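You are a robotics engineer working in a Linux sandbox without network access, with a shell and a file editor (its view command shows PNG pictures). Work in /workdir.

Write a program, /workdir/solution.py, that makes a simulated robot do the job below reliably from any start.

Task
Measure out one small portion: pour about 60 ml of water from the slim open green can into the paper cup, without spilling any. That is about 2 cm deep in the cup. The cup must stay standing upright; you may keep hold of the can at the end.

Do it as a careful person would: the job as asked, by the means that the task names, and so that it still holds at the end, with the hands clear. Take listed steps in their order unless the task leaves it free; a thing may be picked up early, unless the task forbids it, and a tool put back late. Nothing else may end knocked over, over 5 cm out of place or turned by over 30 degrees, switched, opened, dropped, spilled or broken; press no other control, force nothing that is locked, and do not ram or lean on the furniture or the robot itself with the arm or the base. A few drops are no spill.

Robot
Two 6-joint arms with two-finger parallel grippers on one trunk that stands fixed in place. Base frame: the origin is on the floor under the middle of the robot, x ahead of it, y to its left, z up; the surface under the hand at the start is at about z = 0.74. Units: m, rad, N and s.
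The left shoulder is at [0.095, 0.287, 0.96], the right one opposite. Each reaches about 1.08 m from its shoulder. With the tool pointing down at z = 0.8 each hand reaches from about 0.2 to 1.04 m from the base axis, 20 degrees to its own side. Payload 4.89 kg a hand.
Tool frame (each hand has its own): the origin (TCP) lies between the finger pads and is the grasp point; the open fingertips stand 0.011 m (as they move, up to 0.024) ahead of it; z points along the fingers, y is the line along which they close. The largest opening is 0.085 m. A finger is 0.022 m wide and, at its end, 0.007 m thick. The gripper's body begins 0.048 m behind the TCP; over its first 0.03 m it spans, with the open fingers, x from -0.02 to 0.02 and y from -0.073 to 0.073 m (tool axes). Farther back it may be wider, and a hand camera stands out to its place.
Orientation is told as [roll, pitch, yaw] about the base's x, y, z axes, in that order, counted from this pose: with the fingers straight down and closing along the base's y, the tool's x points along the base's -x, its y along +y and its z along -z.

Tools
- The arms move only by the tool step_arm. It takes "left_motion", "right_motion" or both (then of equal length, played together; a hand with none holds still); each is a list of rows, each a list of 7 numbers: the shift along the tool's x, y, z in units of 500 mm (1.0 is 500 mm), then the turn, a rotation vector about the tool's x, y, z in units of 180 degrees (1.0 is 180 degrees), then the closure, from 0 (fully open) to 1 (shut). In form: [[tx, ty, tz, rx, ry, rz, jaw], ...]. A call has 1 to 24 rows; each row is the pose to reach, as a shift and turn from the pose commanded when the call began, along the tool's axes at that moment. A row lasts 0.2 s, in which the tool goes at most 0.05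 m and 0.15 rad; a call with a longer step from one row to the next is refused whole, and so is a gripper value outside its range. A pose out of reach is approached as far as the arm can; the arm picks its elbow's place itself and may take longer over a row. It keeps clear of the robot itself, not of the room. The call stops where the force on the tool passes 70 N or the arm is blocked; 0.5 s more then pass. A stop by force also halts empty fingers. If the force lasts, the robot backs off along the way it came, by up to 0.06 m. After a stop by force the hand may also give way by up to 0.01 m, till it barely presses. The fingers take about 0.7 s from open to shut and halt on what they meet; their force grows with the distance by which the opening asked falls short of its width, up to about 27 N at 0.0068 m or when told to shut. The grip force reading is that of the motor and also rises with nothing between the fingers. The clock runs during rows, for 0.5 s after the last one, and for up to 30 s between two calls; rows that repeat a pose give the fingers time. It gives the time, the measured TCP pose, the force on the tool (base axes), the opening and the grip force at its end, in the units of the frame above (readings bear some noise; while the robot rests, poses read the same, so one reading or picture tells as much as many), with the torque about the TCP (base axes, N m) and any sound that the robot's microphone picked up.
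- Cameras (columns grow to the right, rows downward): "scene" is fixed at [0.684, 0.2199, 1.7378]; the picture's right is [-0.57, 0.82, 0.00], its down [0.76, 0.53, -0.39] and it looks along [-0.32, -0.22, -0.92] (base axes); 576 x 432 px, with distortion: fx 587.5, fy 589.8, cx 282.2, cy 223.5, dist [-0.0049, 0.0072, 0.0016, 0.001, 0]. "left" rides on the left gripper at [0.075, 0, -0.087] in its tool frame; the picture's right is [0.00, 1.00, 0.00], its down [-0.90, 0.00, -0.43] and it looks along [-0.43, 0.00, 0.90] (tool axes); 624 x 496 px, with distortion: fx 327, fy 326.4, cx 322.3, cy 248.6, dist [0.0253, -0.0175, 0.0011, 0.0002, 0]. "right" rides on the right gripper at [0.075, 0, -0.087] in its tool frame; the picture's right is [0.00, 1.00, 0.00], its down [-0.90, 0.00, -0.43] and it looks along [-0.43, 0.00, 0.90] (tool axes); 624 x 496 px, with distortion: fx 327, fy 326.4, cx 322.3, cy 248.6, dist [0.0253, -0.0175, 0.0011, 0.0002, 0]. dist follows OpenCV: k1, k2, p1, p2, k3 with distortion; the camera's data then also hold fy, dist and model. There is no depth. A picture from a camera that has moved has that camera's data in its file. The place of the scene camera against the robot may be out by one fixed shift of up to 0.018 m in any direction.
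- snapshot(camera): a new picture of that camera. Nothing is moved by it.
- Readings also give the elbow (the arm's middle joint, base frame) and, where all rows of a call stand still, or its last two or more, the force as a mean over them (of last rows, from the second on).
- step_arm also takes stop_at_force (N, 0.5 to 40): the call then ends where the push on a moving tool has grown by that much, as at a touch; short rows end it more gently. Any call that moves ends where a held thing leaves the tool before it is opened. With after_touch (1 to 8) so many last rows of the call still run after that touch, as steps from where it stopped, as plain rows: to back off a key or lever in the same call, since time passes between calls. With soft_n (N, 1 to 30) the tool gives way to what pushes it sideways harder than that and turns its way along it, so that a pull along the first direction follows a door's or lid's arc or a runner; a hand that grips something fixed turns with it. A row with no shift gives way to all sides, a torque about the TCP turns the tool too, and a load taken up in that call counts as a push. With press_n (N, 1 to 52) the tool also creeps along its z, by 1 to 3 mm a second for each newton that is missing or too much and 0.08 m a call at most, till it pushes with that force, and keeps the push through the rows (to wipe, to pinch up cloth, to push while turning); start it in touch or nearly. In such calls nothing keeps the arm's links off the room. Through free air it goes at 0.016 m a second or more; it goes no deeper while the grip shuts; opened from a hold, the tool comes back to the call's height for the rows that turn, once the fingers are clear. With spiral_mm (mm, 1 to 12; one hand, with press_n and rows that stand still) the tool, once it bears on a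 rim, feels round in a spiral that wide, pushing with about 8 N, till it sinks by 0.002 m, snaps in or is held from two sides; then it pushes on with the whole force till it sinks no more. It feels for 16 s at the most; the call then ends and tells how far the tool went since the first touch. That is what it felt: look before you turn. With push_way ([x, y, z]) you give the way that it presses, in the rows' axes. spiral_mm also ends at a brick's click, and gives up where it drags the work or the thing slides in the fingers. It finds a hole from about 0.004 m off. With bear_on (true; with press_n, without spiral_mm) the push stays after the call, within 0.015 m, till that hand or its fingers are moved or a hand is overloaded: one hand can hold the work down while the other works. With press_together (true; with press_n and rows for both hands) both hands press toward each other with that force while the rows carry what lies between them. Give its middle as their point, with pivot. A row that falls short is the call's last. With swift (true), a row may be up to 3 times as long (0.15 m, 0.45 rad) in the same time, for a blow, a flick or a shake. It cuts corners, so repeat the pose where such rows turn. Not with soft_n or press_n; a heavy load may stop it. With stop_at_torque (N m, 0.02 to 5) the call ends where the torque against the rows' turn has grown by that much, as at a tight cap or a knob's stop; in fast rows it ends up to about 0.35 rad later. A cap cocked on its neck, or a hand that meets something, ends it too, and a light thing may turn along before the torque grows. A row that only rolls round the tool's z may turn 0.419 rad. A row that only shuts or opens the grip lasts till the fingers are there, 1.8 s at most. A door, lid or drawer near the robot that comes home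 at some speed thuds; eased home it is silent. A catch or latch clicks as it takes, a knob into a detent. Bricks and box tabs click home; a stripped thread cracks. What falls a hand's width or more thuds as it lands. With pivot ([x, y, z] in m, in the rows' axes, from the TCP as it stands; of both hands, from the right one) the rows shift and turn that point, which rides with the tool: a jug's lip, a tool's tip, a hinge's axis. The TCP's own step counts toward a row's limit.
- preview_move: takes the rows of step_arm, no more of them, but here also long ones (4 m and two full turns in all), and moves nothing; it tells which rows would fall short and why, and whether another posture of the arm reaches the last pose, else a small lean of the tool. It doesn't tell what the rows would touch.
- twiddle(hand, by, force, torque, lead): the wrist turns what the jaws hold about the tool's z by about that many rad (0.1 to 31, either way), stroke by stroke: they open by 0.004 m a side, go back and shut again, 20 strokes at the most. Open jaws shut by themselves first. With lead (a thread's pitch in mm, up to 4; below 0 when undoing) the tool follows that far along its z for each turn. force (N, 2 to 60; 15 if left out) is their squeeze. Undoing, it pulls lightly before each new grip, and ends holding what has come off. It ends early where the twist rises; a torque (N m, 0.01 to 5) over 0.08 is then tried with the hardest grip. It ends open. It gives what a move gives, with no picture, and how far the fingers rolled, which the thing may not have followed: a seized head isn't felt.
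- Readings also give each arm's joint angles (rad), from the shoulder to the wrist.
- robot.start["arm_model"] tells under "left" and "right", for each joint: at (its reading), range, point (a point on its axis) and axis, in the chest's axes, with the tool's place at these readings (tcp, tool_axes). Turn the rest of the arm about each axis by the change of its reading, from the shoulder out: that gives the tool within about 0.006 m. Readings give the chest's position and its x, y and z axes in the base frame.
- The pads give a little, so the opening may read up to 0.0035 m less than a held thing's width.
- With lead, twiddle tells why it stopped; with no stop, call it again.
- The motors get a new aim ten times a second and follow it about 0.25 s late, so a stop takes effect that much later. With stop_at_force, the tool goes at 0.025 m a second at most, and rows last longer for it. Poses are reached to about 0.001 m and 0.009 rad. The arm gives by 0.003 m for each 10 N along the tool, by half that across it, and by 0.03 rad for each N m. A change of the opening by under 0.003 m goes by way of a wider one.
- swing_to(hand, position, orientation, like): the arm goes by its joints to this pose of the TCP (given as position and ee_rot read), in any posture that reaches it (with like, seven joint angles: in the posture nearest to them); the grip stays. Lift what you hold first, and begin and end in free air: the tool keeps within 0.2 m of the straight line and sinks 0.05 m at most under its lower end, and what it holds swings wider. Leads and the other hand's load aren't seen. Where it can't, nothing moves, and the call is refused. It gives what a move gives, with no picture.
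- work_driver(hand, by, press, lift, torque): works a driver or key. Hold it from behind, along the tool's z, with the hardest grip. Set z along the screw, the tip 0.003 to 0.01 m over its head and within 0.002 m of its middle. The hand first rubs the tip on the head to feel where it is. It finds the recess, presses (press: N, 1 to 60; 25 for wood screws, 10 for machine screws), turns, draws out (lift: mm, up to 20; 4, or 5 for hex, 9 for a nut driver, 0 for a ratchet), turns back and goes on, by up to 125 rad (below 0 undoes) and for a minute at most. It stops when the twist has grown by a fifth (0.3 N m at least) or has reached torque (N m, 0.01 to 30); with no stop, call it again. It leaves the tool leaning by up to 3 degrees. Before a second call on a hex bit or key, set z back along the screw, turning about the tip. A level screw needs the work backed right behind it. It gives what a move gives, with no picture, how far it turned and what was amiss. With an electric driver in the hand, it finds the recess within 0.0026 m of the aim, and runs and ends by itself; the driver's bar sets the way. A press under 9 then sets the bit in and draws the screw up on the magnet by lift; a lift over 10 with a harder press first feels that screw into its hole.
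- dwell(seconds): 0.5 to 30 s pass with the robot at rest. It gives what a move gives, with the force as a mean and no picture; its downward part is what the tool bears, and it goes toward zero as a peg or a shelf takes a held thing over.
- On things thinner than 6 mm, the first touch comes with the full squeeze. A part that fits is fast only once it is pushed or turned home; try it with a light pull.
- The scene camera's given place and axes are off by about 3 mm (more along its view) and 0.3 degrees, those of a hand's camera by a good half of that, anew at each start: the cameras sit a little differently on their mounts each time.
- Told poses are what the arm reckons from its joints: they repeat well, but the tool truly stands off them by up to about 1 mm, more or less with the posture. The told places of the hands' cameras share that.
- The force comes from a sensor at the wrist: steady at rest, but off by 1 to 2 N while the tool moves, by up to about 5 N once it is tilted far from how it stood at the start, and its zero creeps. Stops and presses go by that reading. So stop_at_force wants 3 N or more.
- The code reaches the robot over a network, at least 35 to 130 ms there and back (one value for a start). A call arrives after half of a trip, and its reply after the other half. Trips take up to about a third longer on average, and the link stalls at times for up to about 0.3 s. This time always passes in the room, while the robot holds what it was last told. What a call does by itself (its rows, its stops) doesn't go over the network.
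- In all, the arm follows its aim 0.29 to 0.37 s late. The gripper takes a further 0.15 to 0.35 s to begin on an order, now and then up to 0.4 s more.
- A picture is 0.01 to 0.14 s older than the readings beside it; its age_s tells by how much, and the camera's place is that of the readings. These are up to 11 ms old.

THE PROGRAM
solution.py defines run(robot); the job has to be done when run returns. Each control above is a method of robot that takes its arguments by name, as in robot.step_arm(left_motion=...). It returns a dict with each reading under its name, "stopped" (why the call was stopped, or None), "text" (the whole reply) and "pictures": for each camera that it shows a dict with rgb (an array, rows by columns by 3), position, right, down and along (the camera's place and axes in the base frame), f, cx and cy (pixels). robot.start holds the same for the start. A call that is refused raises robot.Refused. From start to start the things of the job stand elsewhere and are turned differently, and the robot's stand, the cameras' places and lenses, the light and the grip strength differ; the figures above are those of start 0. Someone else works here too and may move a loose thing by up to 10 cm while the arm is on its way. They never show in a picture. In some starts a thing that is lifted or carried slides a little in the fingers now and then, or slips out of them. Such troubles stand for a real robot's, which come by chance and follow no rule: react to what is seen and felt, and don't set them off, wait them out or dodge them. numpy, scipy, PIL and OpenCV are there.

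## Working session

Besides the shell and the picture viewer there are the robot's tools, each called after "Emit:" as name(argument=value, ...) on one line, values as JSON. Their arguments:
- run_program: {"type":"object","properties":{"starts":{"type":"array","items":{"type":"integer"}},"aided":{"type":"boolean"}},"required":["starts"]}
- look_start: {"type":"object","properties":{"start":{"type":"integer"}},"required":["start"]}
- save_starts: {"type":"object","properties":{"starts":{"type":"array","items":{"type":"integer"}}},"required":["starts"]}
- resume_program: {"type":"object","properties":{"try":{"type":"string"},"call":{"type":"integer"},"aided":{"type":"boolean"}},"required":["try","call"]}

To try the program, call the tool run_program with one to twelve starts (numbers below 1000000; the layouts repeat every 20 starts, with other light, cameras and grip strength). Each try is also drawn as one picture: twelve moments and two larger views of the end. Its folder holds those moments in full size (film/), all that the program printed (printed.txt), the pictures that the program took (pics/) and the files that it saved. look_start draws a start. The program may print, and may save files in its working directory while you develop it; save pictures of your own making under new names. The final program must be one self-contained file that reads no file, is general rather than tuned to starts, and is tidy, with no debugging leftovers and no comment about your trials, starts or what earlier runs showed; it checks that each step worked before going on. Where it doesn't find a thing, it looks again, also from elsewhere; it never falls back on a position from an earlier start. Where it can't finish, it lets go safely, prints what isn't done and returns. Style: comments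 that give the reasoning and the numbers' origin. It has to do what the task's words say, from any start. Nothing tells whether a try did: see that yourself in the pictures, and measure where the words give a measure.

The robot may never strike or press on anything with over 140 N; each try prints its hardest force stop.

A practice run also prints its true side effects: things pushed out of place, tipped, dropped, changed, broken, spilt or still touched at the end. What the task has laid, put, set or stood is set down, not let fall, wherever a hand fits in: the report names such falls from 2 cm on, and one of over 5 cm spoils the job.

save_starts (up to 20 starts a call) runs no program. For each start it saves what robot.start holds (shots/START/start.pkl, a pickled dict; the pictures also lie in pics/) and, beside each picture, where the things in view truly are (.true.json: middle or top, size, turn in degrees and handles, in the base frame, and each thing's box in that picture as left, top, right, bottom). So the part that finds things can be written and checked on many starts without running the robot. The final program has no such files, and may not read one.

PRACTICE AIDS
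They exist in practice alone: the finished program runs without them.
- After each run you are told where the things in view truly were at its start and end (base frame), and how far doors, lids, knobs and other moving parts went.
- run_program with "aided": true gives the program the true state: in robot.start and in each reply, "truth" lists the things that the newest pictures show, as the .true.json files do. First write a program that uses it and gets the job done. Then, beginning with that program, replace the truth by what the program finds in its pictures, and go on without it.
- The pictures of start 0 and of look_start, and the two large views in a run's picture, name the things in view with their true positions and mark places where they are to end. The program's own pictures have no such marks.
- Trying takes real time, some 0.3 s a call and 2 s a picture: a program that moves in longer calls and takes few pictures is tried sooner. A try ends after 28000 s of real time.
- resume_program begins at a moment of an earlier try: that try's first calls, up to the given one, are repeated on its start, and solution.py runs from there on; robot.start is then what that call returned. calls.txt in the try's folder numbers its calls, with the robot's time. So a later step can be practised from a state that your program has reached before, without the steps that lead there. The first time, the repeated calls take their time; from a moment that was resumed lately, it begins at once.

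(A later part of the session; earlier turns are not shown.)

Emit:
run_program(starts=[1,9,14,17])

```text
start 1: the program ran to its end; ended at 132 s after 125 calls; force stops 0; side effects: none; picture: runs/011_start1/film.png
truly, at the start (base frame, m): open slim can middle [0.664, -0.08, 0.817], turned -143.0 degrees; paper cup middle [0.437, 0.236, 0.796], turned -170.0 degrees; back sanitizer bottle pump middle [0.529, 0.37, 0.942], slid to -0.0 (shut 0.0, open 0.013); front sanitizer bottle pump middle [0.5, 0.461, 0.95], slid to -0.0 (shut 0.0, open 0.013); back sanitizer bottle middle [0.533, 0.371, 0.831], turned -160.0 degrees; front sanitizer bottle middle [0.497, 0.459, 0.835], turned 172.0 degrees; space key middle [0.639, -0.001, 0.754], slid to 0.0 (shut 0.0, open 0.003); second alt key middle [0.698, -0.041, 0.754], slid to 0.0 (shut 0.0, open 0.003); system key middle [0.718, -0.055, 0.754], slid to 0.0 (shut 0.0, open 0.003); alt key middle [0.58, 0.039, 0.754], slid to 0.0 (shut 0.0, open 0.003); letter n key middle [0.664, 0.005, 0.755], slid to 0.0 (shut 0.0, open 0.003); letter b key middle [0.648, 0.016, 0.755], slid to 0.0 (shut 0.0, open 0.003); letter m key middle [0.679, -0.006, 0.755], slid to 0.0 (shut 0.0, open 0.003); letter v key middle [0.632, 0.026, 0.755], slid to 0.0 (shut 0.0, open 0.003); comma key middle [0.695, -0.016, 0.755], slid to 0.0 (shut 0.0, open 0.003); letter c key middle [0.617, 0.037, 0.755], slid to 0.0 (shut 0.0, open 0.003)
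truly, at the end (base frame, m): open slim can middle [0.494, 0.053, 0.855], turned -163.0 degrees; paper cup middle [0.437, 0.236, 0.796], turned -170.0 degrees; control key middle [0.541, 0.066, 0.754], slid to 0.0 (shut 0.0, open 0.003); function key middle [0.561, 0.052, 0.754], slid to 0.0 (shut 0.0, open 0.003); shift key middle [0.56, 0.076, 0.755], slid to 0.0 (shut 0.0, open 0.003); caps key middle [0.566, 0.094, 0.756], slid to 0.0 (shut 0.0, open 0.003); alt key middle [0.58, 0.039, 0.754], slid to 0.0 (shut 0.0, open 0.003); letter z key middle [0.585, 0.059, 0.755], slid to 0.0 (shut 0.0, open 0.003); letter a key middle [0.588, 0.08, 0.756], slid to 0.0 (shut 0.0, open 0.003); tab key middle [0.575, 0.111, 0.757], slid to 0.0 (shut 0.0, open 0.003); letter x key middle [0.601, 0.048, 0.755], slid to 0.0 (shut 0.0, open 0.003); letter q key middle [0.595, 0.098, 0.757], slid to 0.0 (shut 0.0, open 0.003); letter s key middle [0.604, 0.069, 0.756], slid to 0.0 (shut 0.0, open 0.003); tick key middle [0.582, 0.13, 0.758], slid to 0.0 (shut 0.0, open 0.003); letter w key middle [0.61, 0.087, 0.757], slid to 0.0 (shut 0.0, open 0.003); one key middle [0.598, 0.119, 0.758], slid to 0.0 (shut 0.0, open 0.003)
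truly, parts that move: back sanitizer bottle pump slides from 0 (shut) to 13 (open) mm: -0 at the start, -0 to -0 on the way, -0 at the end; front sanitizer bottle pump slides from 0 (shut) to 13 (open) mm: -0 at the start, -0 to -0 on the way, -0 at the end; space key slides from 0 (shut) to 3 (open) mm: 0 at the start, 0 to 0 on the way, 0 at the end; second alt key slides from 0 (shut) to 3 (open) mm: 0 at the start, 0 to 0 on the way, 0 at the end; system key slides from 0 (shut) to 3 (open) mm: 0 at the start, 0 to 0 on the way, 0 at the end; alt key slides from 0 (shut) to 3 (open) mm: 0 at the start, 0 to 0 on the way, 0 at the end; letter n key slides from 0 (shut) to 3 (open) mm: 0 at the start, 0 to 0 on the way, 0 at the end; letter b key slides from 0 (shut) to 3 (open) mm: 0 at the start, 0 to 0 on the way, 0 at the end
Poured about 61 ml, going by the water line.

start 9: the program ran to its end; ended at 124 s after 114 calls; force stops 0; side effects: none; picture: runs/011_start9/film.png
truly, at the start (base frame, m): open slim can middle [0.714, -0.08, 0.817], turned -143.0 degrees; paper cup middle [0.41, -0.011, 0.796], turned 87.0 degrees; back sanitizer bottle pump middle [0.579, 0.37, 0.942], slid to -0.0 (shut 0.0, open 0.013); back sanitizer bottle middle [0.583, 0.371, 0.831], turned -160.0 degrees; tick key middle [0.632, 0.13, 0.758], slid to 0.0 (shut 0.0, open 0.003); escape key middle [0.644, 0.148, 0.759], slid to 0.0 (shut 0.0, open 0.003); tab key middle [0.625, 0.111, 0.757], slid to 0.0 (shut 0.0, open 0.003); marker cap middle [0.58, 0.269, 0.75], turned 46.0 degrees; caps key middle [0.616, 0.094, 0.756], slid to 0.0 (shut 0.0, open 0.003); marker middle [0.614, 0.235, 0.749], turned 46.0 degrees; one key middle [0.648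, 0.119, 0.758], slid to 0.0 (shut 0.0, open 0.003); shift key middle [0.61, 0.076, 0.755], slid to 0.0 (shut 0.0, open 0.003); control key middle [0.591, 0.066, 0.754], slid to 0.0 (shut 0.0, open 0.003); letter q key middle [0.645, 0.098, 0.757], slid to 0.0 (shut 0.0, open 0.003); two key middle [0.663, 0.108, 0.758], slid to 0.0 (shut 0.0, open 0.003); letter a key middle [0.638, 0.08, 0.756], slid to 0.0 (shut 0.0, open 0.003)
truly, at the end (base frame, m): open slim can middle [0.533, -0.159, 0.856], turned -148.0 degrees; paper cup middle [0.41, -0.011, 0.796], turned 87.0 degrees; alt key middle [0.63, 0.039, 0.754], slid to 0.0 (shut 0.0, open 0.003); space key middle [0.689, -0.001, 0.754], slid to 0.0 (shut 0.0, open 0.003); function key middle [0.611, 0.052, 0.754], slid to 0.0 (shut 0.0, open 0.003); control key middle [0.591, 0.066, 0.754], slid to 0.0 (shut 0.0, open 0.003); letter c key middle [0.667, 0.037, 0.755], slid to 0.0 (shut 0.0, open 0.003); letter v key middle [0.682, 0.026, 0.755], slid to 0.0 (shut 0.0, open 0.003); letter x key middle [0.651, 0.048, 0.755], slid to 0.0 (shut 0.0, open 0.003); letter b key middle [0.698, 0.016, 0.755], slid to 0.0 (shut 0.0, open 0.003); letter z key middle [0.635, 0.058, 0.755], slid to 0.0 (shut 0.0, open 0.003); letter n key middle [0.714, 0.005, 0.755], slid to 0.0 (shut 0.0, open 0.003); second alt key middle [0.748, -0.041, 0.754], slid to 0.0 (shut 0.0, open 0.003); shift key middle [0.61, 0.076, 0.755], slid to 0.0 (shut 0.0, open 0.003); letter m key middle [0.729, -0.006, 0.755], slid to 0.0 (shut 0.0, open 0.003); comma key middle [0.745, -0.016, 0.755], slid to 0.0 (shut 0.0, open 0.003)
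truly, parts that move: back sanitizer bottle pump slides from 0 (shut) to 13 (open) mm: -0 at the start, -0 to -0 on the way, -0 at the end; tick key slides from 0 (shut) to 3 (open) mm: 0 at the start, 0 to 0 on the way, 0 at the end; escape key slides from 0 (shut) to 3 (open) mm: 0 at the start, 0 to 0 on the way, 0 at the end; tab key slides from 0 (shut) to 3 (open) mm: 0 at the start, 0 to 0 on the way, 0 at the end; caps key slides from 0 (shut) to 3 (open) mm: 0 at the start, 0 to 0 on the way, 0 at the end; one key slides from 0 (shut) to 3 (open) mm: 0 at the start, 0 to 0 on the way, 0 at the end; shift key slides from 0 (shut) to 3 (open) mm: 0 at the start, 0 to 0 on the way, 0 at the end; control key slides from 0 (shut) to 3 (open) mm: 0 at the start, 0 to 0 on the way, 0 at the end
Poured about 64 ml, going by the water line.

start 14: the program ran to its end; ended at 135 s after 125 calls; force stops 0; side effects: none; picture: runs/011_start14/film.png
truly, at the start (base frame, m): open slim can middle [0.664, -0.03, 0.817], turned -143.0 degrees; paper cup middle [0.236, 0.267, 0.796], turned -135.0 degrees; back sanitizer bottle pump middle [0.529, 0.42, 0.942], slid to -0.0 (shut 0.0, open 0.013); front sanitizer bottle pump middle [0.5, 0.511, 0.95], slid to -0.0 (shut 0.0, open 0.013); back sanitizer bottle middle [0.533, 0.421, 0.831], turned -160.0 degrees; front sanitizer bottle middle [0.497, 0.509, 0.835], turned 172.0 degrees; marker cap middle [0.53, 0.319, 0.75], turned 46.0 degrees; marker middle [0.564, 0.285, 0.749], turned 46.0 degrees; escape key middle [0.594, 0.198, 0.759], slid to 0.0 (shut 0.0, open 0.003); tick key middle [0.582, 0.18, 0.758], slid to 0.0 (shut 0.0, open 0.003); tab key middle [0.575, 0.161, 0.757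], slid to 0.0 (shut 0.0, open 0.003); one key middle [0.598, 0.169, 0.758], slid to 0.0 (shut 0.0, open 0.003); plastic fork middle [0.636, 0.238, 0.744], turned 138.0 degrees; function one key middle [0.626, 0.176, 0.759], slid to 0.0 (shut 0.0, open 0.003); caps key middle [0.566, 0.144, 0.756], slid to 0.0 (shut 0.0, open 0.003); two key middle [0.613, 0.158, 0.758], slid to 0.0 (shut 0.0, open 0.003)
truly, at the end (base frame, m): open slim can middle [0.416, 0.207, 0.857], turned -111.0 degrees; paper cup middle [0.236, 0.267, 0.796], turned -135.0 degrees; control key middle [0.541, 0.116, 0.754], slid to 0.0 (shut 0.0, open 0.003); marker cap middle [0.53, 0.319, 0.75], turned 46.0 degrees; caps key middle [0.566, 0.144, 0.756], slid to 0.0 (shut 0.0, open 0.003); tab key middle [0.575, 0.161, 0.757], slid to 0.0 (shut 0.0, open 0.003); shift key middle [0.56, 0.126, 0.755], slid to 0.0 (shut 0.0, open 0.003); tick key middle [0.582, 0.18, 0.758], slid to 0.0 (shut 0.0, open 0.003); marker middle [0.564, 0.285, 0.749], turned 46.0 degrees; escape key middle [0.594, 0.198, 0.759], slid to 0.0 (shut 0.0, open 0.003); function key middle [0.561, 0.102, 0.754], slid to 0.0 (shut 0.0, open 0.003); one key middle [0.598, 0.169, 0.758], slid to 0.0 (shut 0.0, open 0.003); letter q key middle [0.595, 0.148, 0.757], slid to 0.0 (shut 0.0, open 0.003); letter a key middle [0.588, 0.13, 0.756], slid to 0.0 (shut 0.0, open 0.003); letter z key middle [0.585, 0.109, 0.755], slid to 0.0 (shut 0.0, open 0.003); back sanitizer bottle pump middle [0.529, 0.42, 0.942], slid to -0.0 (shut 0.0, open 0.013)
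truly, parts that move: back sanitizer bottle pump slides from 0 (shut) to 13 (open) mm: -0 at the start, -0 to -0 on the way, -0 at the end; front sanitizer bottle pump slides from 0 (shut) to 13 (open) mm: -0 at the start, -0 to -0 on the way, -0 at the end; escape key slides from 0 (shut) to 3 (open) mm: 0 at the start, 0 to 0 on the way, 0 at the end; tick key slides from 0 (shut) to 3 (open) mm: 0 at the start, 0 to 0 on the way, 0 at the end; tab key slides from 0 (shut) to 3 (open) mm: 0 at the start, 0 to 0 on the way, 0 at the end; one key slides from 0 (shut) to 3 (open) mm: 0 at the start, 0 to 0 on the way, 0 at the end; function one key slides from 0 (shut) to 3 (open) mm: 0 at the start, 0 to 0 on the way, 0 at the end; caps key slides from 0 (shut) to 3 (open) mm: 0 at the start, 0 to 0 on the way, 0 at the end
Poured about 60 ml, going by the water line.

start 17: the program ran to its end; ended at 126 s after 110 calls; force stops 0; side effects: none; picture: runs/011_start17/film.png
truly, at the start (base frame, m): open slim can middle [0.664, -0.03, 0.817], turned -143.0 degrees; paper cup middle [0.412, -0.007, 0.796], turned 96.0 degrees; back sanitizer bottle pump middle [0.529, 0.42, 0.942], slid to -0.0 (shut 0.0, open 0.013); front sanitizer bottle pump middle [0.5, 0.511, 0.95], slid to -0.0 (shut 0.0, open 0.013); back sanitizer bottle middle [0.533, 0.421, 0.831], turned -160.0 degrees; escape key middle [0.594, 0.198, 0.759], slid to 0.0 (shut 0.0, open 0.003); marker cap middle [0.53, 0.319, 0.75], turned 46.0 degrees; tick key middle [0.582, 0.18, 0.758], slid to 0.0 (shut 0.0, open 0.003); marker middle [0.564, 0.285, 0.749], turned 46.0 degrees; tab key middle [0.575, 0.161, 0.757], slid to 0.0 (shut 0.0, open 0.003); one key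 middle [0.598, 0.169, 0.758], slid to 0.0 (shut 0.0, open 0.003); caps key middle [0.566, 0.144, 0.756], slid to 0.0 (shut 0.0, open 0.003); letter q key middle [0.595, 0.148, 0.757], slid to 0.0 (shut 0.0, open 0.003); function one key middle [0.626, 0.176, 0.759], slid to 0.0 (shut 0.0, open 0.003); two key middle [0.613, 0.158, 0.758], slid to 0.0 (shut 0.0, open 0.003); shift key middle [0.56, 0.126, 0.755], slid to 0.0 (shut 0.0, open 0.003)
truly, at the end (base frame, m): open slim can middle [0.53, -0.159, 0.856], turned -143.0 degrees; paper cup middle [0.412, -0.007, 0.796], turned 96.0 degrees; space key middle [0.639, 0.049, 0.754], slid to 0.0 (shut 0.0, open 0.003); second alt key middle [0.698, 0.009, 0.754], slid to 0.0 (shut 0.0, open 0.003); system key middle [0.718, -0.005, 0.754], slid to 0.0 (shut 0.0, open 0.003); menu key middle [0.737, -0.018, 0.754], slid to 0.0 (shut 0.0, open 0.003); letter m key middle [0.679, 0.044, 0.755], slid to 0.0 (shut 0.0, open 0.003); letter n key middle [0.664, 0.055, 0.755], slid to 0.0 (shut 0.0, open 0.003); comma key middle [0.695, 0.034, 0.755], slid to 0.0 (shut 0.0, open 0.003); letter b key middle [0.648, 0.066, 0.755], slid to 0.0 (shut 0.0, open 0.003); alt key middle [0.58, 0.089, 0.754], slid to 0.0 (shut 0.0, open 0.003); chair left armrest middle [0.495, -0.404, 0.752], slid to 0.065 (shut 0.0, open 0.07); point key middle [0.711, 0.023, 0.755], slid to 0.0 (shut 0.0, open 0.003); letter v key middle [0.632, 0.076, 0.755], slid to 0.0 (shut 0.0, open 0.003); slash key middle [0.726, 0.012, 0.755], slid to 0.0 (shut 0.0, open 0.003); second control key middle [0.757, -0.031, 0.754], slid to 0.0 (shut 0.0, open 0.003)
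truly, parts that move: back sanitizer bottle pump slides from 0 (shut) to 13 (open) mm: -0 at the start, -0 to -0 on the way, -0 at the end; front sanitizer bottle pump slides from 0 (shut) to 13 (open) mm: -0 at the start, -0 to -0 on the way, -0 at the end; escape key slides from 0 (shut) to 3 (open) mm: 0 at the start, 0 to 0 on the way, 0 at the end; tick key slides from 0 (shut) to 3 (open) mm: 0 at the start, 0 to 0 on the way, 0 at the end; tab key slides from 0 (shut) to 3 (open) mm: 0 at the start, 0 to 0 on the way, 0 at the end; one key slides from 0 (shut) to 3 (open) mm: 0 at the start, 0 to 0 on the way, 0 at the end; caps key slides from 0 (shut) to 3 (open) mm: 0 at the start, 0 to 0 on the way, 0 at the end; letter q key slides from 0 (shut) to 3 (open) mm: 0 at the start, 0 to 0 on the way, 0 at the end
Poured about 60 ml, going by the water line.
```

```bash
cd /workdir/dev; python3 summ.py 011 | cut -c1-420
```

```text
011_start1 can 0.47 0.57 0.71 0.59 cup 0.78 0.70 hole ['135 0.68'] held ['76/-7', '74/-12'] floor ['0.0'] prev 0 head ['18'] norim 0
    water 107.7 -> 104.2 10?(3) 20?(6) 14(7) 33(6) 26(6) 42(6) 49(9) 49(9) 50(9) 56(8) 57(9) 60(8) 61(9) tilt 85.15
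011_start9 can 0.46 0.56 0.69 0.64 cup 0.70 0.68 hole ['135 0.70'] held ['75/-10'] floor ['-0.5'] prev 0 head ['38'] norim 0
    water 99.0 -> 109.1 10?(2) 11(4) 23(4) 29(5) 31(5) 40(5) 38(5) 54(6) 54(7) 63(6) 64(7) tilt 84.76
011_start14 can 0.44 0.56 0.67 0.59 cup 0.72 0.63 hole ['130 0.63'] held ['76/-10'] floor ['-2.0'] prev 0 head ['72'] norim 0
    water 101.1 -> 108.1 10?(1) 14(4) 13(3) 27(5) 28(5) 33(3) 36(5) 39(5) 55(8) 54(7) 60(6) 60(8) tilt 84.70
011_start17 can 0.45 0.53 0.70 0.62 cup 0.71 0.68 hole ['135 0.44'] held ['77/-9'] floor ['-1.5'] prev 0 head ['38'] norim 0
    water 95.5 -> 106.7 10?(1) 16(4) 16(4) 28(6) 36(7) 36(7) 43(8) 44(7) 59(7) 60(8) tilt 85.00
```

View /workdir/runs/011_start14/film.png

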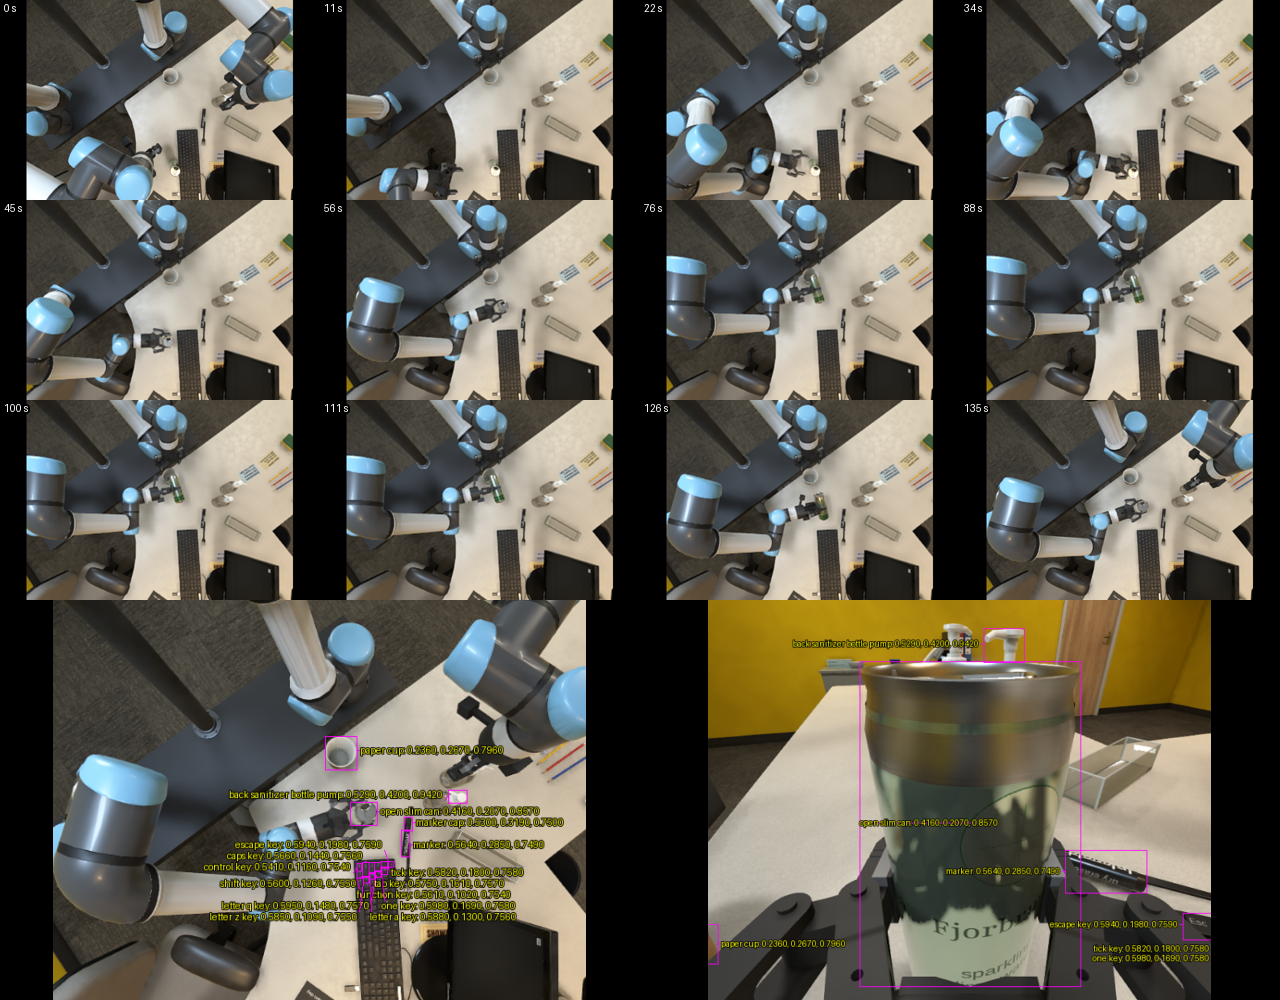

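Emit:
run_program(starts=[2,4,5,7,12,13,23,26])

```text
start 2: the program ran to its end; ended at 132 s after 120 calls; force stops 0; side effects: none; picture: runs/012_start2/film.png
truly, at the start (base frame, m): open slim can middle [0.714, -0.029, 0.817], turned -143.0 degrees; paper cup middle [0.493, 0.14, 0.796], turned -29.0 degrees; back sanitizer bottle pump middle [0.579, 0.42, 0.942], slid to -0.0 (shut 0.0, open 0.013); front sanitizer bottle pump middle [0.55, 0.512, 0.95], slid to -0.0 (shut 0.0, open 0.013); back sanitizer bottle middle [0.582, 0.422, 0.831], turned -160.0 degrees; marker cap middle [0.58, 0.319, 0.75], turned 46.0 degrees; tick key middle [0.632, 0.18, 0.758], slid to 0.0 (shut 0.0, open 0.003); marker middle [0.613, 0.285, 0.749], turned 46.0 degrees; escape key middle [0.644, 0.198, 0.759], slid to 0.0 (shut 0.0, open 0.003); tab key middle [0.625, 0.162, 0.757], slid to 0.0 (shut 0.0, open 0.003); caps key middle [0.616, 0.144, 0.756], slid to 0.0 (shut 0.0, open 0.003); one key middle [0.647, 0.169, 0.758], slid to 0.0 (shut 0.0, open 0.003); control key middle [0.591, 0.116, 0.754], slid to 0.0 (shut 0.0, open 0.003); shift key middle [0.61, 0.126, 0.755], slid to 0.0 (shut 0.0, open 0.003); front sanitizer bottle middle [0.547, 0.509, 0.835], turned 172.0 degrees; letter q key middle [0.645, 0.148, 0.757], slid to 0.0 (shut 0.0, open 0.003)
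truly, at the end (base frame, m): open slim can middle [0.608, -0.009, 0.857], turned -144.0 degrees; paper cup middle [0.493, 0.14, 0.796], turned -29.0 degrees; space key middle [0.689, 0.049, 0.754], slid to 0.0 (shut 0.0, open 0.003); alt key middle [0.63, 0.089, 0.754], slid to 0.0 (shut 0.0, open 0.003); function key middle [0.611, 0.102, 0.754], slid to 0.0 (shut 0.0, open 0.003); letter c key middle [0.667, 0.087, 0.755], slid to 0.0 (shut 0.0, open 0.003); letter v key middle [0.682, 0.077, 0.755], slid to 0.0 (shut 0.0, open 0.003); letter x key middle [0.651, 0.098, 0.755], slid to 0.0 (shut 0.0, open 0.003); letter b key middle [0.698, 0.066, 0.755], slid to 0.0 (shut 0.0, open 0.003); letter z key middle [0.635, 0.109, 0.755], slid to 0.0 (shut 0.0, open 0.003); letter n key middle [0.714, 0.055, 0.755], slid to 0.0 (shut 0.0, open 0.003); control key middle [0.591, 0.116, 0.754], slid to 0.0 (shut 0.0, open 0.003); letter f key middle [0.685, 0.098, 0.756], slid to 0.0 (shut 0.0, open 0.003); letter d key middle [0.669, 0.108, 0.756], slid to 0.0 (shut 0.0, open 0.003); letter g key middle [0.701, 0.087, 0.756], slid to 0.0 (shut 0.0, open 0.003); letter m key middle [0.729, 0.045, 0.755], slid to 0.0 (shut 0.0, open 0.003)
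truly, parts that move: back sanitizer bottle pump slides from 0 (shut) to 13 (open) mm: -0 at the start, -0 to -0 on the way, -0 at the end; front sanitizer bottle pump slides from 0 (shut) to 13 (open) mm: -0 at the start, -0 to -0 on the way, -0 at the end; tick key slides from 0 (shut) to 3 (open) mm: 0 at the start, 0 to 0 on the way, 0 at the end; escape key slides from 0 (shut) to 3 (open) mm: 0 at the start, 0 to 0 on the way, 0 at the end; tab key slides from 0 (shut) to 3 (open) mm: 0 at the start, 0 to 0 on the way, 0 at the end; caps key slides from 0 (shut) to 3 (open) mm: 0 at the start, 0 to 0 on the way, 0 at the end; one key slides from 0 (shut) to 3 (open) mm: 0 at the start, 0 to 0 on the way, 0 at the end; control key slides from 0 (shut) to 3 (open) mm: 0 at the start, 0 to 0 on the way, 0 at the end
Poured about 71 ml, going by the water line.

start 4: the program ran to its end; ended at 124 s after 115 calls; force stops 0; side effects: none; picture: runs/012_start4/film.png
truly, at the start (base frame, m): open slim can middle [0.664, -0.03, 0.817], turned -143.0 degrees; paper cup middle [0.325, 0.07, 0.796], turned -55.0 degrees; back sanitizer bottle pump middle [0.529, 0.42, 0.942], slid to -0.0 (shut 0.0, open 0.013); front sanitizer bottle pump middle [0.5, 0.511, 0.95], slid to -0.0 (shut 0.0, open 0.013); back sanitizer bottle middle [0.533, 0.421, 0.831], turned -160.0 degrees; marker cap middle [0.53, 0.319, 0.75], turned 46.0 degrees; marker middle [0.564, 0.285, 0.749], turned 46.0 degrees; escape key middle [0.594, 0.198, 0.759], slid to 0.0 (shut 0.0, open 0.003); tick key middle [0.582, 0.18, 0.758], slid to 0.0 (shut 0.0, open 0.003); front sanitizer bottle middle [0.497, 0.509, 0.835], turned 172.0 degrees; tab key middle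 [0.575, 0.161, 0.757], slid to 0.0 (shut 0.0, open 0.003); one key middle [0.598, 0.169, 0.758], slid to 0.0 (shut 0.0, open 0.003); caps key middle [0.566, 0.144, 0.756], slid to 0.0 (shut 0.0, open 0.003); function one key middle [0.626, 0.176, 0.759], slid to 0.0 (shut 0.0, open 0.003); letter q key middle [0.595, 0.148, 0.757], slid to 0.0 (shut 0.0, open 0.003); two key middle [0.613, 0.158, 0.758], slid to 0.0 (shut 0.0, open 0.003)
truly, at the end (base frame, m): open slim can middle [0.446, -0.081, 0.858], turned -147.0 degrees; paper cup middle [0.325, 0.07, 0.796], turned -55.0 degrees; back sanitizer bottle pump middle [0.529, 0.42, 0.942], slid to -0.0 (shut 0.0, open 0.013); front sanitizer bottle pump middle [0.5, 0.511, 0.95], slid to -0.0 (shut 0.0, open 0.013); function key middle [0.561, 0.102, 0.754], slid to 0.0 (shut 0.0, open 0.003); alt key middle [0.58, 0.089, 0.754], slid to 0.0 (shut 0.0, open 0.003); control key middle [0.541, 0.116, 0.754], slid to 0.0 (shut 0.0, open 0.003); space key middle [0.639, 0.049, 0.754], slid to 0.0 (shut 0.0, open 0.003); letter z key middle [0.585, 0.109, 0.755], slid to 0.0 (shut 0.0, open 0.003); shift key middle [0.56, 0.126, 0.755], slid to 0.0 (shut 0.0, open 0.003); letter x key middle [0.601, 0.098, 0.755], slid to 0.0 (shut 0.0, open 0.003); letter c key middle [0.617, 0.087, 0.755], slid to 0.0 (shut 0.0, open 0.003); letter v key middle [0.632, 0.076, 0.755], slid to 0.0 (shut 0.0, open 0.003); letter b key middle [0.648, 0.066, 0.755], slid to 0.0 (shut 0.0, open 0.003); letter a key middle [0.588, 0.13, 0.756], slid to 0.0 (shut 0.0, open 0.003); letter s key middle [0.604, 0.119, 0.756], slid to 0.0 (shut 0.0, open 0.003)
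truly, parts that move: back sanitizer bottle pump slides from 0 (shut) to 13 (open) mm: -0 at the start, -0 to -0 on the way, -0 at the end; front sanitizer bottle pump slides from 0 (shut) to 13 (open) mm: -0 at the start, -0 to -0 on the way, -0 at the end; escape key slides from 0 (shut) to 3 (open) mm: 0 at the start, 0 to 0 on the way, 0 at the end; tick key slides from 0 (shut) to 3 (open) mm: 0 at the start, 0 to 0 on the way, 0 at the end; tab key slides from 0 (shut) to 3 (open) mm: 0 at the start, 0 to 0 on the way, 0 at the end; one key slides from 0 (shut) to 3 (open) mm: 0 at the start, 0 to 0 on the way, 0 at the end; caps key slides from 0 (shut) to 3 (open) mm: 0 at the start, 0 to 0 on the way, 0 at the end; function one key slides from 0 (shut) to 3 (open) mm: 0 at the start, 0 to 0 on the way, 0 at the end
Poured about 59 ml, going by the water line.

start 5: the program ran to its end; ended at 139 s after 127 calls; force stops 0; side effects: none; picture: runs/012_start5/film.png
truly, at the start (base frame, m): open slim can middle [0.664, -0.13, 0.817], turned -143.0 degrees; paper cup middle [0.414, 0.231, 0.796], turned 135.0 degrees; back sanitizer bottle pump middle [0.529, 0.32, 0.942], slid to -0.0 (shut 0.0, open 0.013); front sanitizer bottle pump middle [0.5, 0.411, 0.95], slid to -0.0 (shut 0.0, open 0.013); back sanitizer bottle middle [0.533, 0.321, 0.831], turned -160.0 degrees; front sanitizer bottle middle [0.497, 0.409, 0.835], turned 172.0 degrees; marker cap middle [0.53, 0.219, 0.75], turned 46.0 degrees; marker middle [0.564, 0.185, 0.749], turned 46.0 degrees
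truly, at the end (base frame, m): open slim can middle [0.53, 0.078, 0.859], turned -145.0 degrees; paper cup middle [0.414, 0.231, 0.796], turned 135.0 degrees; tick key middle [0.582, 0.08, 0.758], slid to 0.0 (shut 0.0, open 0.003); tab key middle [0.575, 0.061, 0.757], slid to 0.0 (shut 0.0, open 0.003); caps key middle [0.566, 0.044, 0.756], slid to 0.0 (shut 0.0, open 0.003); escape key middle [0.594, 0.098, 0.759], slid to 0.0 (shut 0.0, open 0.003); one key middle [0.598, 0.069, 0.758], slid to 0.0 (shut 0.0, open 0.003); shift key middle [0.56, 0.026, 0.755], slid to 0.0 (shut 0.0, open 0.003); letter q key middle [0.595, 0.048, 0.757], slid to 0.0 (shut 0.0, open 0.003); control key middle [0.541, 0.016, 0.754], slid to 0.0 (shut 0.0, open 0.003); letter a key middle [0.588, 0.03, 0.756], slid to 0.0 (shut 0.0, open 0.003); two key middle [0.613, 0.058, 0.758], slid to 0.0 (shut 0.0, open 0.003); function key middle [0.561, 0.002, 0.754], slid to 0.0 (shut 0.0, open 0.003); letter w key middle [0.61, 0.037, 0.757], slid to 0.0 (shut 0.0, open 0.003); function one key middle [0.626, 0.076, 0.759], slid to 0.0 (shut 0.0, open 0.003); letter z key middle [0.585, 0.009, 0.755], slid to 0.0 (shut 0.0, open 0.003)
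truly, parts that move: back sanitizer bottle pump slides from 0 (shut) to 13 (open) mm: -0 at the start, -0 to -0 on the way, -0 at the end; front sanitizer bottle pump slides from 0 (shut) to 13 (open) mm: -0 at the start, -0 to -0 on the way, -0 at the end; space key slides from 0 (shut) to 3 (open) mm: 0 at the start, 0 to 0 on the way, 0 at the end; alt key slides from 0 (shut) to 3 (open) mm: 0 at the start, 0 to 0 on the way, 0 at the end; letter b key slides from 0 (shut) to 3 (open) mm: 0 at the start, 0 to 0 on the way, 0 at the end; letter v key slides from 0 (shut) to 3 (open) mm: 0 at the start, 0 to 0 on the way, 0 at the end; letter n key slides from 0 (shut) to 3 (open) mm: 0 at the start, 0 to 0 on the way, 0 at the end; second alt key slides from 0 (shut) to 3 (open) mm: 0 at the start, 0 to 0 on the way, 0 at the end
Poured about 63 ml, going by the water line.

start 7: the program ran to its end; ended at 127 s after 113 calls; force stops 0; side effects: none; picture: runs/012_start7/film.png
truly, at the start (base frame, m): open slim can middle [0.664, -0.03, 0.817], turned -143.0 degrees; paper cup middle [0.432, 0.165, 0.796], turned -101.0 degrees; back sanitizer bottle pump middle [0.529, 0.42, 0.942], slid to -0.0 (shut 0.0, open 0.013); front sanitizer bottle pump middle [0.5, 0.511, 0.95], slid to -0.0 (shut 0.0, open 0.013); back sanitizer bottle middle [0.533, 0.421, 0.831], turned -160.0 degrees; marker cap middle [0.53, 0.319, 0.75], turned 46.0 degrees; marker middle [0.564, 0.285, 0.749], turned 46.0 degrees; escape key middle [0.594, 0.198, 0.759], slid to 0.0 (shut 0.0, open 0.003); tick key middle [0.582, 0.18, 0.758], slid to 0.0 (shut 0.0, open 0.003); tab key middle [0.575, 0.161, 0.757], slid to 0.0 (shut 0.0, open 0.003);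 front sanitizer bottle middle [0.497, 0.509, 0.835], turned 172.0 degrees; one key middle [0.598, 0.169, 0.758], slid to 0.0 (shut 0.0, open 0.003); caps key middle [0.566, 0.144, 0.756], slid to 0.0 (shut 0.0, open 0.003); space key middle [0.639, 0.049, 0.754], slid to 0.0 (shut 0.0, open 0.003); second alt key middle [0.698, 0.009, 0.754], slid to 0.0 (shut 0.0, open 0.003); function one key middle [0.626, 0.176, 0.759], slid to 0.0 (shut 0.0, open 0.003)
truly, at the end (base frame, m): open slim can middle [0.547, 0.016, 0.857], turned -149.0 degrees; paper cup middle [0.432, 0.165, 0.796], turned -101.0 degrees; alt key middle [0.58, 0.089, 0.754], slid to 0.0 (shut 0.0, open 0.003); function key middle [0.561, 0.102, 0.754], slid to 0.0 (shut 0.0, open 0.003); letter x key middle [0.601, 0.098, 0.755], slid to 0.0 (shut 0.0, open 0.003); space key middle [0.639, 0.049, 0.754], slid to 0.0 (shut 0.0, open 0.003); letter c key middle [0.617, 0.087, 0.755], slid to 0.0 (shut 0.0, open 0.003); letter z key middle [0.585, 0.109, 0.755], slid to 0.0 (shut 0.0, open 0.003); control key middle [0.541, 0.116, 0.754], slid to 0.0 (shut 0.0, open 0.003); letter v key middle [0.632, 0.076, 0.755], slid to 0.0 (shut 0.0, open 0.003); shift key middle [0.56, 0.126, 0.755], slid to 0.0 (shut 0.0, open 0.003); letter b key middle [0.648, 0.066, 0.755], slid to 0.0 (shut 0.0, open 0.003); letter d key middle [0.619, 0.108, 0.756], slid to 0.0 (shut 0.0, open 0.003); letter s key middle [0.604, 0.119, 0.756], slid to 0.0 (shut 0.0, open 0.003); letter f key middle [0.635, 0.097, 0.756], slid to 0.0 (shut 0.0, open 0.003); letter a key middle [0.588, 0.13, 0.756], slid to 0.0 (shut 0.0, open 0.003)
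truly, parts that move: back sanitizer bottle pump slides from 0 (shut) to 13 (open) mm: -0 at the start, -0 to -0 on the way, -0 at the end; front sanitizer bottle pump slides from 0 (shut) to 13 (open) mm: -0 at the start, -0 to -0 on the way, -0 at the end; escape key slides from 0 (shut) to 3 (open) mm: 0 at the start, 0 to 0 on the way, 0 at the end; tick key slides from 0 (shut) to 3 (open) mm: 0 at the start, 0 to 0 on the way, 0 at the end; tab key slides from 0 (shut) to 3 (open) mm: 0 at the start, 0 to 0 on the way, 0 at the end; one key slides from 0 (shut) to 3 (open) mm: 0 at the start, 0 to 0 on the way, 0 at the end; caps key slides from 0 (shut) to 3 (open) mm: 0 at the start, 0 to 0 on the way, 0 at the end; space key slides from 0 (shut) to 3 (open) mm: 0 at the start, 0 to 0 on the way, 0 at the end
Poured about 62 ml, going by the water line.

start 12: the program ran to its end; ended at 145 s after 141 calls; force stops 0; side effects: none; picture: runs/012_start12/film.png
truly, at the start (base frame, m): open slim can middle [0.664, -0.03, 0.817], turned -143.0 degrees; paper cup middle [0.402, 0.25, 0.796], turned 99.0 degrees; back sanitizer bottle pump middle [0.529, 0.42, 0.942], slid to -0.0 (shut 0.0, open 0.013); front sanitizer bottle pump middle [0.5, 0.511, 0.95], slid to -0.0 (shut 0.0, open 0.013); back sanitizer bottle middle [0.533, 0.421, 0.831], turned -160.0 degrees; front sanitizer bottle middle [0.497, 0.509, 0.835], turned 172.0 degrees; space key middle [0.639, 0.049, 0.754], slid to 0.0 (shut 0.0, open 0.003); second alt key middle [0.698, 0.009, 0.754], slid to 0.0 (shut 0.0, open 0.003); system key middle [0.718, -0.005, 0.754], slid to 0.0 (shut 0.0, open 0.003); letter n key middle [0.664, 0.055, 0.755], slid to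 0.0 (shut 0.0, open 0.003); letter m key middle [0.679, 0.044, 0.755], slid to 0.0 (shut 0.0, open 0.003); letter b key middle [0.648, 0.066, 0.755], slid to 0.0 (shut 0.0, open 0.003); alt key middle [0.58, 0.089, 0.754], slid to 0.0 (shut 0.0, open 0.003); comma key middle [0.695, 0.034, 0.755], slid to 0.0 (shut 0.0, open 0.003); letter v key middle [0.632, 0.076, 0.755], slid to 0.0 (shut 0.0, open 0.003); point key middle [0.711, 0.023, 0.755], slid to 0.0 (shut 0.0, open 0.003)
truly, at the end (base frame, m): open slim can middle [0.487, 0.078, 0.859], turned -163.0 degrees; paper cup middle [0.402, 0.25, 0.796], turned 99.0 degrees; control key middle [0.541, 0.116, 0.754], slid to 0.0 (shut 0.0, open 0.003); function key middle [0.561, 0.102, 0.754], slid to 0.0 (shut 0.0, open 0.003); shift key middle [0.56, 0.126, 0.755], slid to 0.0 (shut 0.0, open 0.003); alt key middle [0.58, 0.089, 0.754], slid to 0.0 (shut 0.0, open 0.003); caps key middle [0.566, 0.144, 0.756], slid to 0.0 (shut 0.0, open 0.003); letter z key middle [0.585, 0.109, 0.755], slid to 0.0 (shut 0.0, open 0.003); letter a key middle [0.588, 0.13, 0.756], slid to 0.0 (shut 0.0, open 0.003); letter x key middle [0.601, 0.098, 0.755], slid to 0.0 (shut 0.0, open 0.003); tab key middle [0.575, 0.161, 0.757], slid to 0.0 (shut 0.0, open 0.003); letter s key middle [0.604, 0.119, 0.756], slid to 0.0 (shut 0.0, open 0.003); letter q key middle [0.595, 0.148, 0.757], slid to 0.0 (shut 0.0, open 0.003); letter c key middle [0.617, 0.087, 0.755], slid to 0.0 (shut 0.0, open 0.003); letter d key middle [0.619, 0.108, 0.756], slid to 0.0 (shut 0.0, open 0.003); letter w key middle [0.61, 0.137, 0.757], slid to 0.0 (shut 0.0, open 0.003)
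truly, parts that move: back sanitizer bottle pump slides from 0 (shut) to 13 (open) mm: -0 at the start, -0 to -0 on the way, -0 at the end; front sanitizer bottle pump slides from 0 (shut) to 13 (open) mm: -0 at the start, -0 to -0 on the way, -0 at the end; space key slides from 0 (shut) to 3 (open) mm: 0 at the start, 0 to 0 on the way, 0 at the end; second alt key slides from 0 (shut) to 3 (open) mm: 0 at the start, 0 to 0 on the way, 0 at the end; system key slides from 0 (shut) to 3 (open) mm: 0 at the start, 0 to 0 on the way, 0 at the end; letter n key slides from 0 (shut) to 3 (open) mm: 0 at the start, 0 to 0 on the way, 0 at the end; letter m key slides from 0 (shut) to 3 (open) mm: 0 at the start, 0 to 0 on the way, 0 at the end; letter b key slides from 0 (shut) to 3 (open) mm: 0 at the start, 0 to 0 on the way, 0 at the end
The can slid in the fingers; standing it down.
Poured about 61 ml, going by the water line.

start 13: the program ran to its end; ended at 122 s after 111 calls; force stops 0; side effects: none; picture: runs/012_start13/film.png
truly, at the start (base frame, m): open slim can middle [0.664, -0.08, 0.817], turned -143.0 degrees; paper cup middle [0.442, 0.116, 0.796], turned 175.0 degrees; back sanitizer bottle pump middle [0.529, 0.37, 0.942], slid to -0.0 (shut 0.0, open 0.013); front sanitizer bottle pump middle [0.5, 0.461, 0.95], slid to -0.0 (shut 0.0, open 0.013); back sanitizer bottle middle [0.533, 0.371, 0.831], turned -160.0 degrees; front sanitizer bottle middle [0.497, 0.459, 0.835], turned 172.0 degrees; left mouse button middle [0.881, -0.265, 0.773], slid to 0.0 (shut 0.0, open 0.001); mouse pad middle [0.845, -0.344, 0.741], turned -71.0 degrees; mouse wheel middle [0.893, -0.264, 0.768], turned to -0.0 degrees (shut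 0.0, open 360.0); marker cap middle [0.53, 0.269, 0.75], turned 46.0 degrees; right mouse button middle [0.904, -0.267, 0.773], slid to 0.0 (shut 0.0, open 0.001); memory stick middle [0.817, -0.172, 0.744], turned -123.0 degrees; computer mouse middle [0.89, -0.293, 0.76], turned -5.0 degrees; chair left armrest middle [0.495, -0.454, 0.752], slid to 0.065 (shut 0.0, open 0.07); marker middle [0.564, 0.235, 0.749], turned 46.0 degrees; down key middle [0.795, -0.107, 0.754], slid to 0.0 (shut 0.0, open 0.003)
truly, at the end (base frame, m): open slim can middle [0.561, -0.029, 0.855], turned -143.0 degrees; paper cup middle [0.442, 0.116, 0.796], turned 175.0 degrees; alt key middle [0.58, 0.039, 0.754], slid to 0.0 (shut 0.0, open 0.003); function key middle [0.561, 0.052, 0.754], slid to 0.0 (shut 0.0, open 0.003); space key middle [0.639, -0.001, 0.754], slid to 0.0 (shut 0.0, open 0.003); letter c key middle [0.617, 0.037, 0.755], slid to 0.0 (shut 0.0, open 0.003); letter x key middle [0.601, 0.048, 0.755], slid to 0.0 (shut 0.0, open 0.003); letter v key middle [0.632, 0.026, 0.755], slid to 0.0 (shut 0.0, open 0.003); letter z key middle [0.585, 0.059, 0.755], slid to 0.0 (shut 0.0, open 0.003); letter b key middle [0.648, 0.016, 0.755], slid to 0.0 (shut 0.0, open 0.003); control key middle [0.541, 0.066, 0.754], slid to 0.0 (shut 0.0, open 0.003); letter d key middle [0.619, 0.058, 0.756], slid to 0.0 (shut 0.0, open 0.003); shift key middle [0.56, 0.076, 0.755], slid to 0.0 (shut 0.0, open 0.003); letter f key middle [0.635, 0.047, 0.756], slid to 0.0 (shut 0.0, open 0.003); letter s key middle [0.604, 0.069, 0.756], slid to 0.0 (shut 0.0, open 0.003); letter n key middle [0.664, 0.005, 0.755], slid to 0.0 (shut 0.0, open 0.003)
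truly, parts that move: back sanitizer bottle pump slides from 0 (shut) to 13 (open) mm: -0 at the start, -0 to -0 on the way, -0 at the end; front sanitizer bottle pump slides from 0 (shut) to 13 (open) mm: -0 at the start, -0 to -0 on the way, -0 at the end; left mouse button slides from 0 (shut) to 1 (open) mm: 0 at the start, 0 to 0 on the way, 0 at the end; mouse wheel turns from 0 (shut) to 360 (open) degrees: -0 at the start, -0 to -0 on the way, -0 at the end; right mouse button slides from 0 (shut) to 1 (open) mm: 0 at the start, 0 to 0 on the way, 0 at the end; chair left armrest slides from 0 (shut) to 70 (open) mm: 65 at the start, 65 to 65 on the way, 65 at the end; down key slides from 0 (shut) to 3 (open) mm: 0 at the start, 0 to 0 on the way, 0 at the end; right key slides from 0 (shut) to 3 (open) mm: 0 at the start, 0 to 0 on the way, 0 at the end
Poured about 62 ml, going by the water line.

start 23: the program ran to its end; ended at 126 s after 112 calls; force stops 0; side effects: none; picture: runs/012_start23/film.png
truly, at the start (base frame, m): open slim can middle [0.714, -0.08, 0.817], turned -143.0 degrees; paper cup middle [0.39, -0.059, 0.796], turned 170.0 degrees; back sanitizer bottle pump middle [0.579, 0.37, 0.942], slid to -0.0 (shut 0.0, open 0.013); chair left armrest middle [0.545, -0.454, 0.752], slid to 0.065 (shut 0.0, open 0.07); control key middle [0.591, 0.066, 0.754], slid to 0.0 (shut 0.0, open 0.003); shift key middle [0.61, 0.076, 0.755], slid to 0.0 (shut 0.0, open 0.003); caps key middle [0.616, 0.094, 0.756], slid to 0.0 (shut 0.0, open 0.003); function key middle [0.611, 0.052, 0.754], slid to 0.0 (shut 0.0, open 0.003); tab key middle [0.625, 0.111, 0.757], slid to 0.0 (shut 0.0, open 0.003)
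truly, at the end (base frame, m): open slim can middle [0.538, -0.182, 0.852], turned -128.0 degrees; paper cup middle [0.39, -0.059, 0.796], turned 170.0 degrees; front sanitizer bottle pump middle [0.55, 0.461, 0.95], slid to -0.0 (shut 0.0, open 0.013); back sanitizer bottle pump middle [0.579, 0.37, 0.942], slid to -0.0 (shut 0.0, open 0.013); space key middle [0.689, -0.001, 0.754], slid to 0.0 (shut 0.0, open 0.003); alt key middle [0.63, 0.039, 0.754], slid to 0.0 (shut 0.0, open 0.003); function key middle [0.611, 0.052, 0.754], slid to 0.0 (shut 0.0, open 0.003); letter v key middle [0.682, 0.026, 0.755], slid to 0.0 (shut 0.0, open 0.003); second alt key middle [0.748, -0.041, 0.754], slid to 0.0 (shut 0.0, open 0.003); letter c key middle [0.667, 0.037, 0.755], slid to 0.0 (shut 0.0, open 0.003); control key middle [0.591, 0.066, 0.754], slid to 0.0 (shut 0.0, open 0.003); letter b key middle [0.698, 0.016, 0.755], slid to 0.0 (shut 0.0, open 0.003); letter x key middle [0.651, 0.048, 0.755], slid to 0.0 (shut 0.0, open 0.003); letter n key middle [0.714, 0.005, 0.755], slid to 0.0 (shut 0.0, open 0.003); letter z key middle [0.635, 0.058, 0.755], slid to 0.0 (shut 0.0, open 0.003); letter m key middle [0.729, -0.006, 0.755], slid to 0.0 (shut 0.0, open 0.003)
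truly, parts that move: back sanitizer bottle pump slides from 0 (shut) to 13 (open) mm: -0 at the start, -0 to -0 on the way, -0 at the end; chair left armrest slides from 0 (shut) to 70 (open) mm: 65 at the start, 65 to 65 on the way, 65 at the end; control key slides from 0 (shut) to 3 (open) mm: 0 at the start, 0 to 0 on the way, 0 at the end; shift key slides from 0 (shut) to 3 (open) mm: 0 at the start, 0 to 0 on the way, 0 at the end; caps key slides from 0 (shut) to 3 (open) mm: 0 at the start, 0 to 0 on the way, 0 at the end; function key slides from 0 (shut) to 3 (open) mm: 0 at the start, 0 to 0 on the way, 0 at the end; tab key slides from 0 (shut) to 3 (open) mm: 0 at the start, 0 to 0 on the way, 0 at the end; space key slides from 0 (shut) to 3 (open) mm: 0 at the start, 0 to 0 on the way, 0 at the end
Poured about 60 ml, going by the water line.

start 26: the program ran to its end; ended at 128 s after 122 calls; force stops 0; side effects: none; picture: runs/012_start26/film.png
truly, at the start (base frame, m): open slim can middle [0.664, -0.029, 0.817], turned -143.0 degrees; paper cup middle [0.226, 0.085, 0.796], turned -175.0 degrees; back sanitizer bottle pump middle [0.529, 0.42, 0.942], slid to -0.0 (shut 0.0, open 0.013); front sanitizer bottle pump middle [0.5, 0.512, 0.95], slid to -0.0 (shut 0.0, open 0.013); back sanitizer bottle middle [0.532, 0.422, 0.831], turned -160.0 degrees; escape key middle [0.594, 0.198, 0.759], slid to 0.0 (shut 0.0, open 0.003); tick key middle [0.582, 0.18, 0.758], slid to 0.0 (shut 0.0, open 0.003); function one key middle [0.626, 0.177, 0.759], slid to 0.0 (shut 0.0, open 0.003); one key middle [0.597, 0.169, 0.758], slid to 0.0 (shut 0.0, open 0.003); marker middle [0.563, 0.285, 0.749], turned 46.0 degrees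; function two key middle [0.641, 0.166, 0.759], slid to 0.0 (shut 0.0, open 0.003); two key middle [0.613, 0.158, 0.758], slid to 0.0 (shut 0.0, open 0.003); tab key middle [0.575, 0.162, 0.757], slid to 0.0 (shut 0.0, open 0.003); letter q key middle [0.595, 0.148, 0.757], slid to 0.0 (shut 0.0, open 0.003); three key middle [0.629, 0.148, 0.758], slid to 0.0 (shut 0.0, open 0.003); function three key middle [0.657, 0.155, 0.759], slid to 0.0 (shut 0.0, open 0.003)
truly, at the end (base frame, m): open slim can middle [0.406, 0.019, 0.856], turned -115.0 degrees; paper cup middle [0.226, 0.085, 0.796], turned -175.0 degrees; control key middle [0.541, 0.116, 0.754], slid to 0.0 (shut 0.0, open 0.003); function key middle [0.561, 0.102, 0.754], slid to 0.0 (shut 0.0, open 0.003); shift key middle [0.56, 0.126, 0.755], slid to 0.0 (shut 0.0, open 0.003); alt key middle [0.58, 0.089, 0.754], slid to 0.0 (shut 0.0, open 0.003); letter z key middle [0.585, 0.109, 0.755], slid to 0.0 (shut 0.0, open 0.003); back sanitizer bottle pump middle [0.529, 0.42, 0.942], slid to -0.0 (shut 0.0, open 0.013); caps key middle [0.566, 0.144, 0.756], slid to 0.0 (shut 0.0, open 0.003); letter x key middle [0.601, 0.098, 0.755], slid to 0.0 (shut 0.0, open 0.003); letter a key middle [0.588, 0.13, 0.756], slid to 0.0 (shut 0.0, open 0.003); front sanitizer bottle pump middle [0.5, 0.512, 0.95], slid to -0.0 (shut 0.0, open 0.013); tab key middle [0.575, 0.162, 0.757], slid to 0.0 (shut 0.0, open 0.003); letter s key middle [0.604, 0.119, 0.756], slid to 0.0 (shut 0.0, open 0.003); letter c key middle [0.617, 0.087, 0.755], slid to 0.0 (shut 0.0, open 0.003); letter q key middle [0.595, 0.148, 0.757], slid to 0.0 (shut 0.0, open 0.003)
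truly, parts that move: back sanitizer bottle pump slides from 0 (shut) to 13 (open) mm: -0 at the start, -0 to -0 on the way, -0 at the end; front sanitizer bottle pump slides from 0 (shut) to 13 (open) mm: -0 at the start, -0 to -0 on the way, -0 at the end; escape key slides from 0 (shut) to 3 (open) mm: 0 at the start, 0 to 0 on the way, 0 at the end; tick key slides from 0 (shut) to 3 (open) mm: 0 at the start, 0 to 0 on the way, 0 at the end; function one key slides from 0 (shut) to 3 (open) mm: 0 at the start, 0 to 0 on the way, 0 at the end; one key slides from 0 (shut) to 3 (open) mm: 0 at the start, 0 to 0 on the way, 0 at the end; function two key slides from 0 (shut) to 3 (open) mm: 0 at the start, 0 to 0 on the way, 0 at the end; two key slides from 0 (shut) to 3 (open) mm: 0 at the start, 0 to 0 on the way, 0 at the end
Poured about 63 ml, going by the water line.
```

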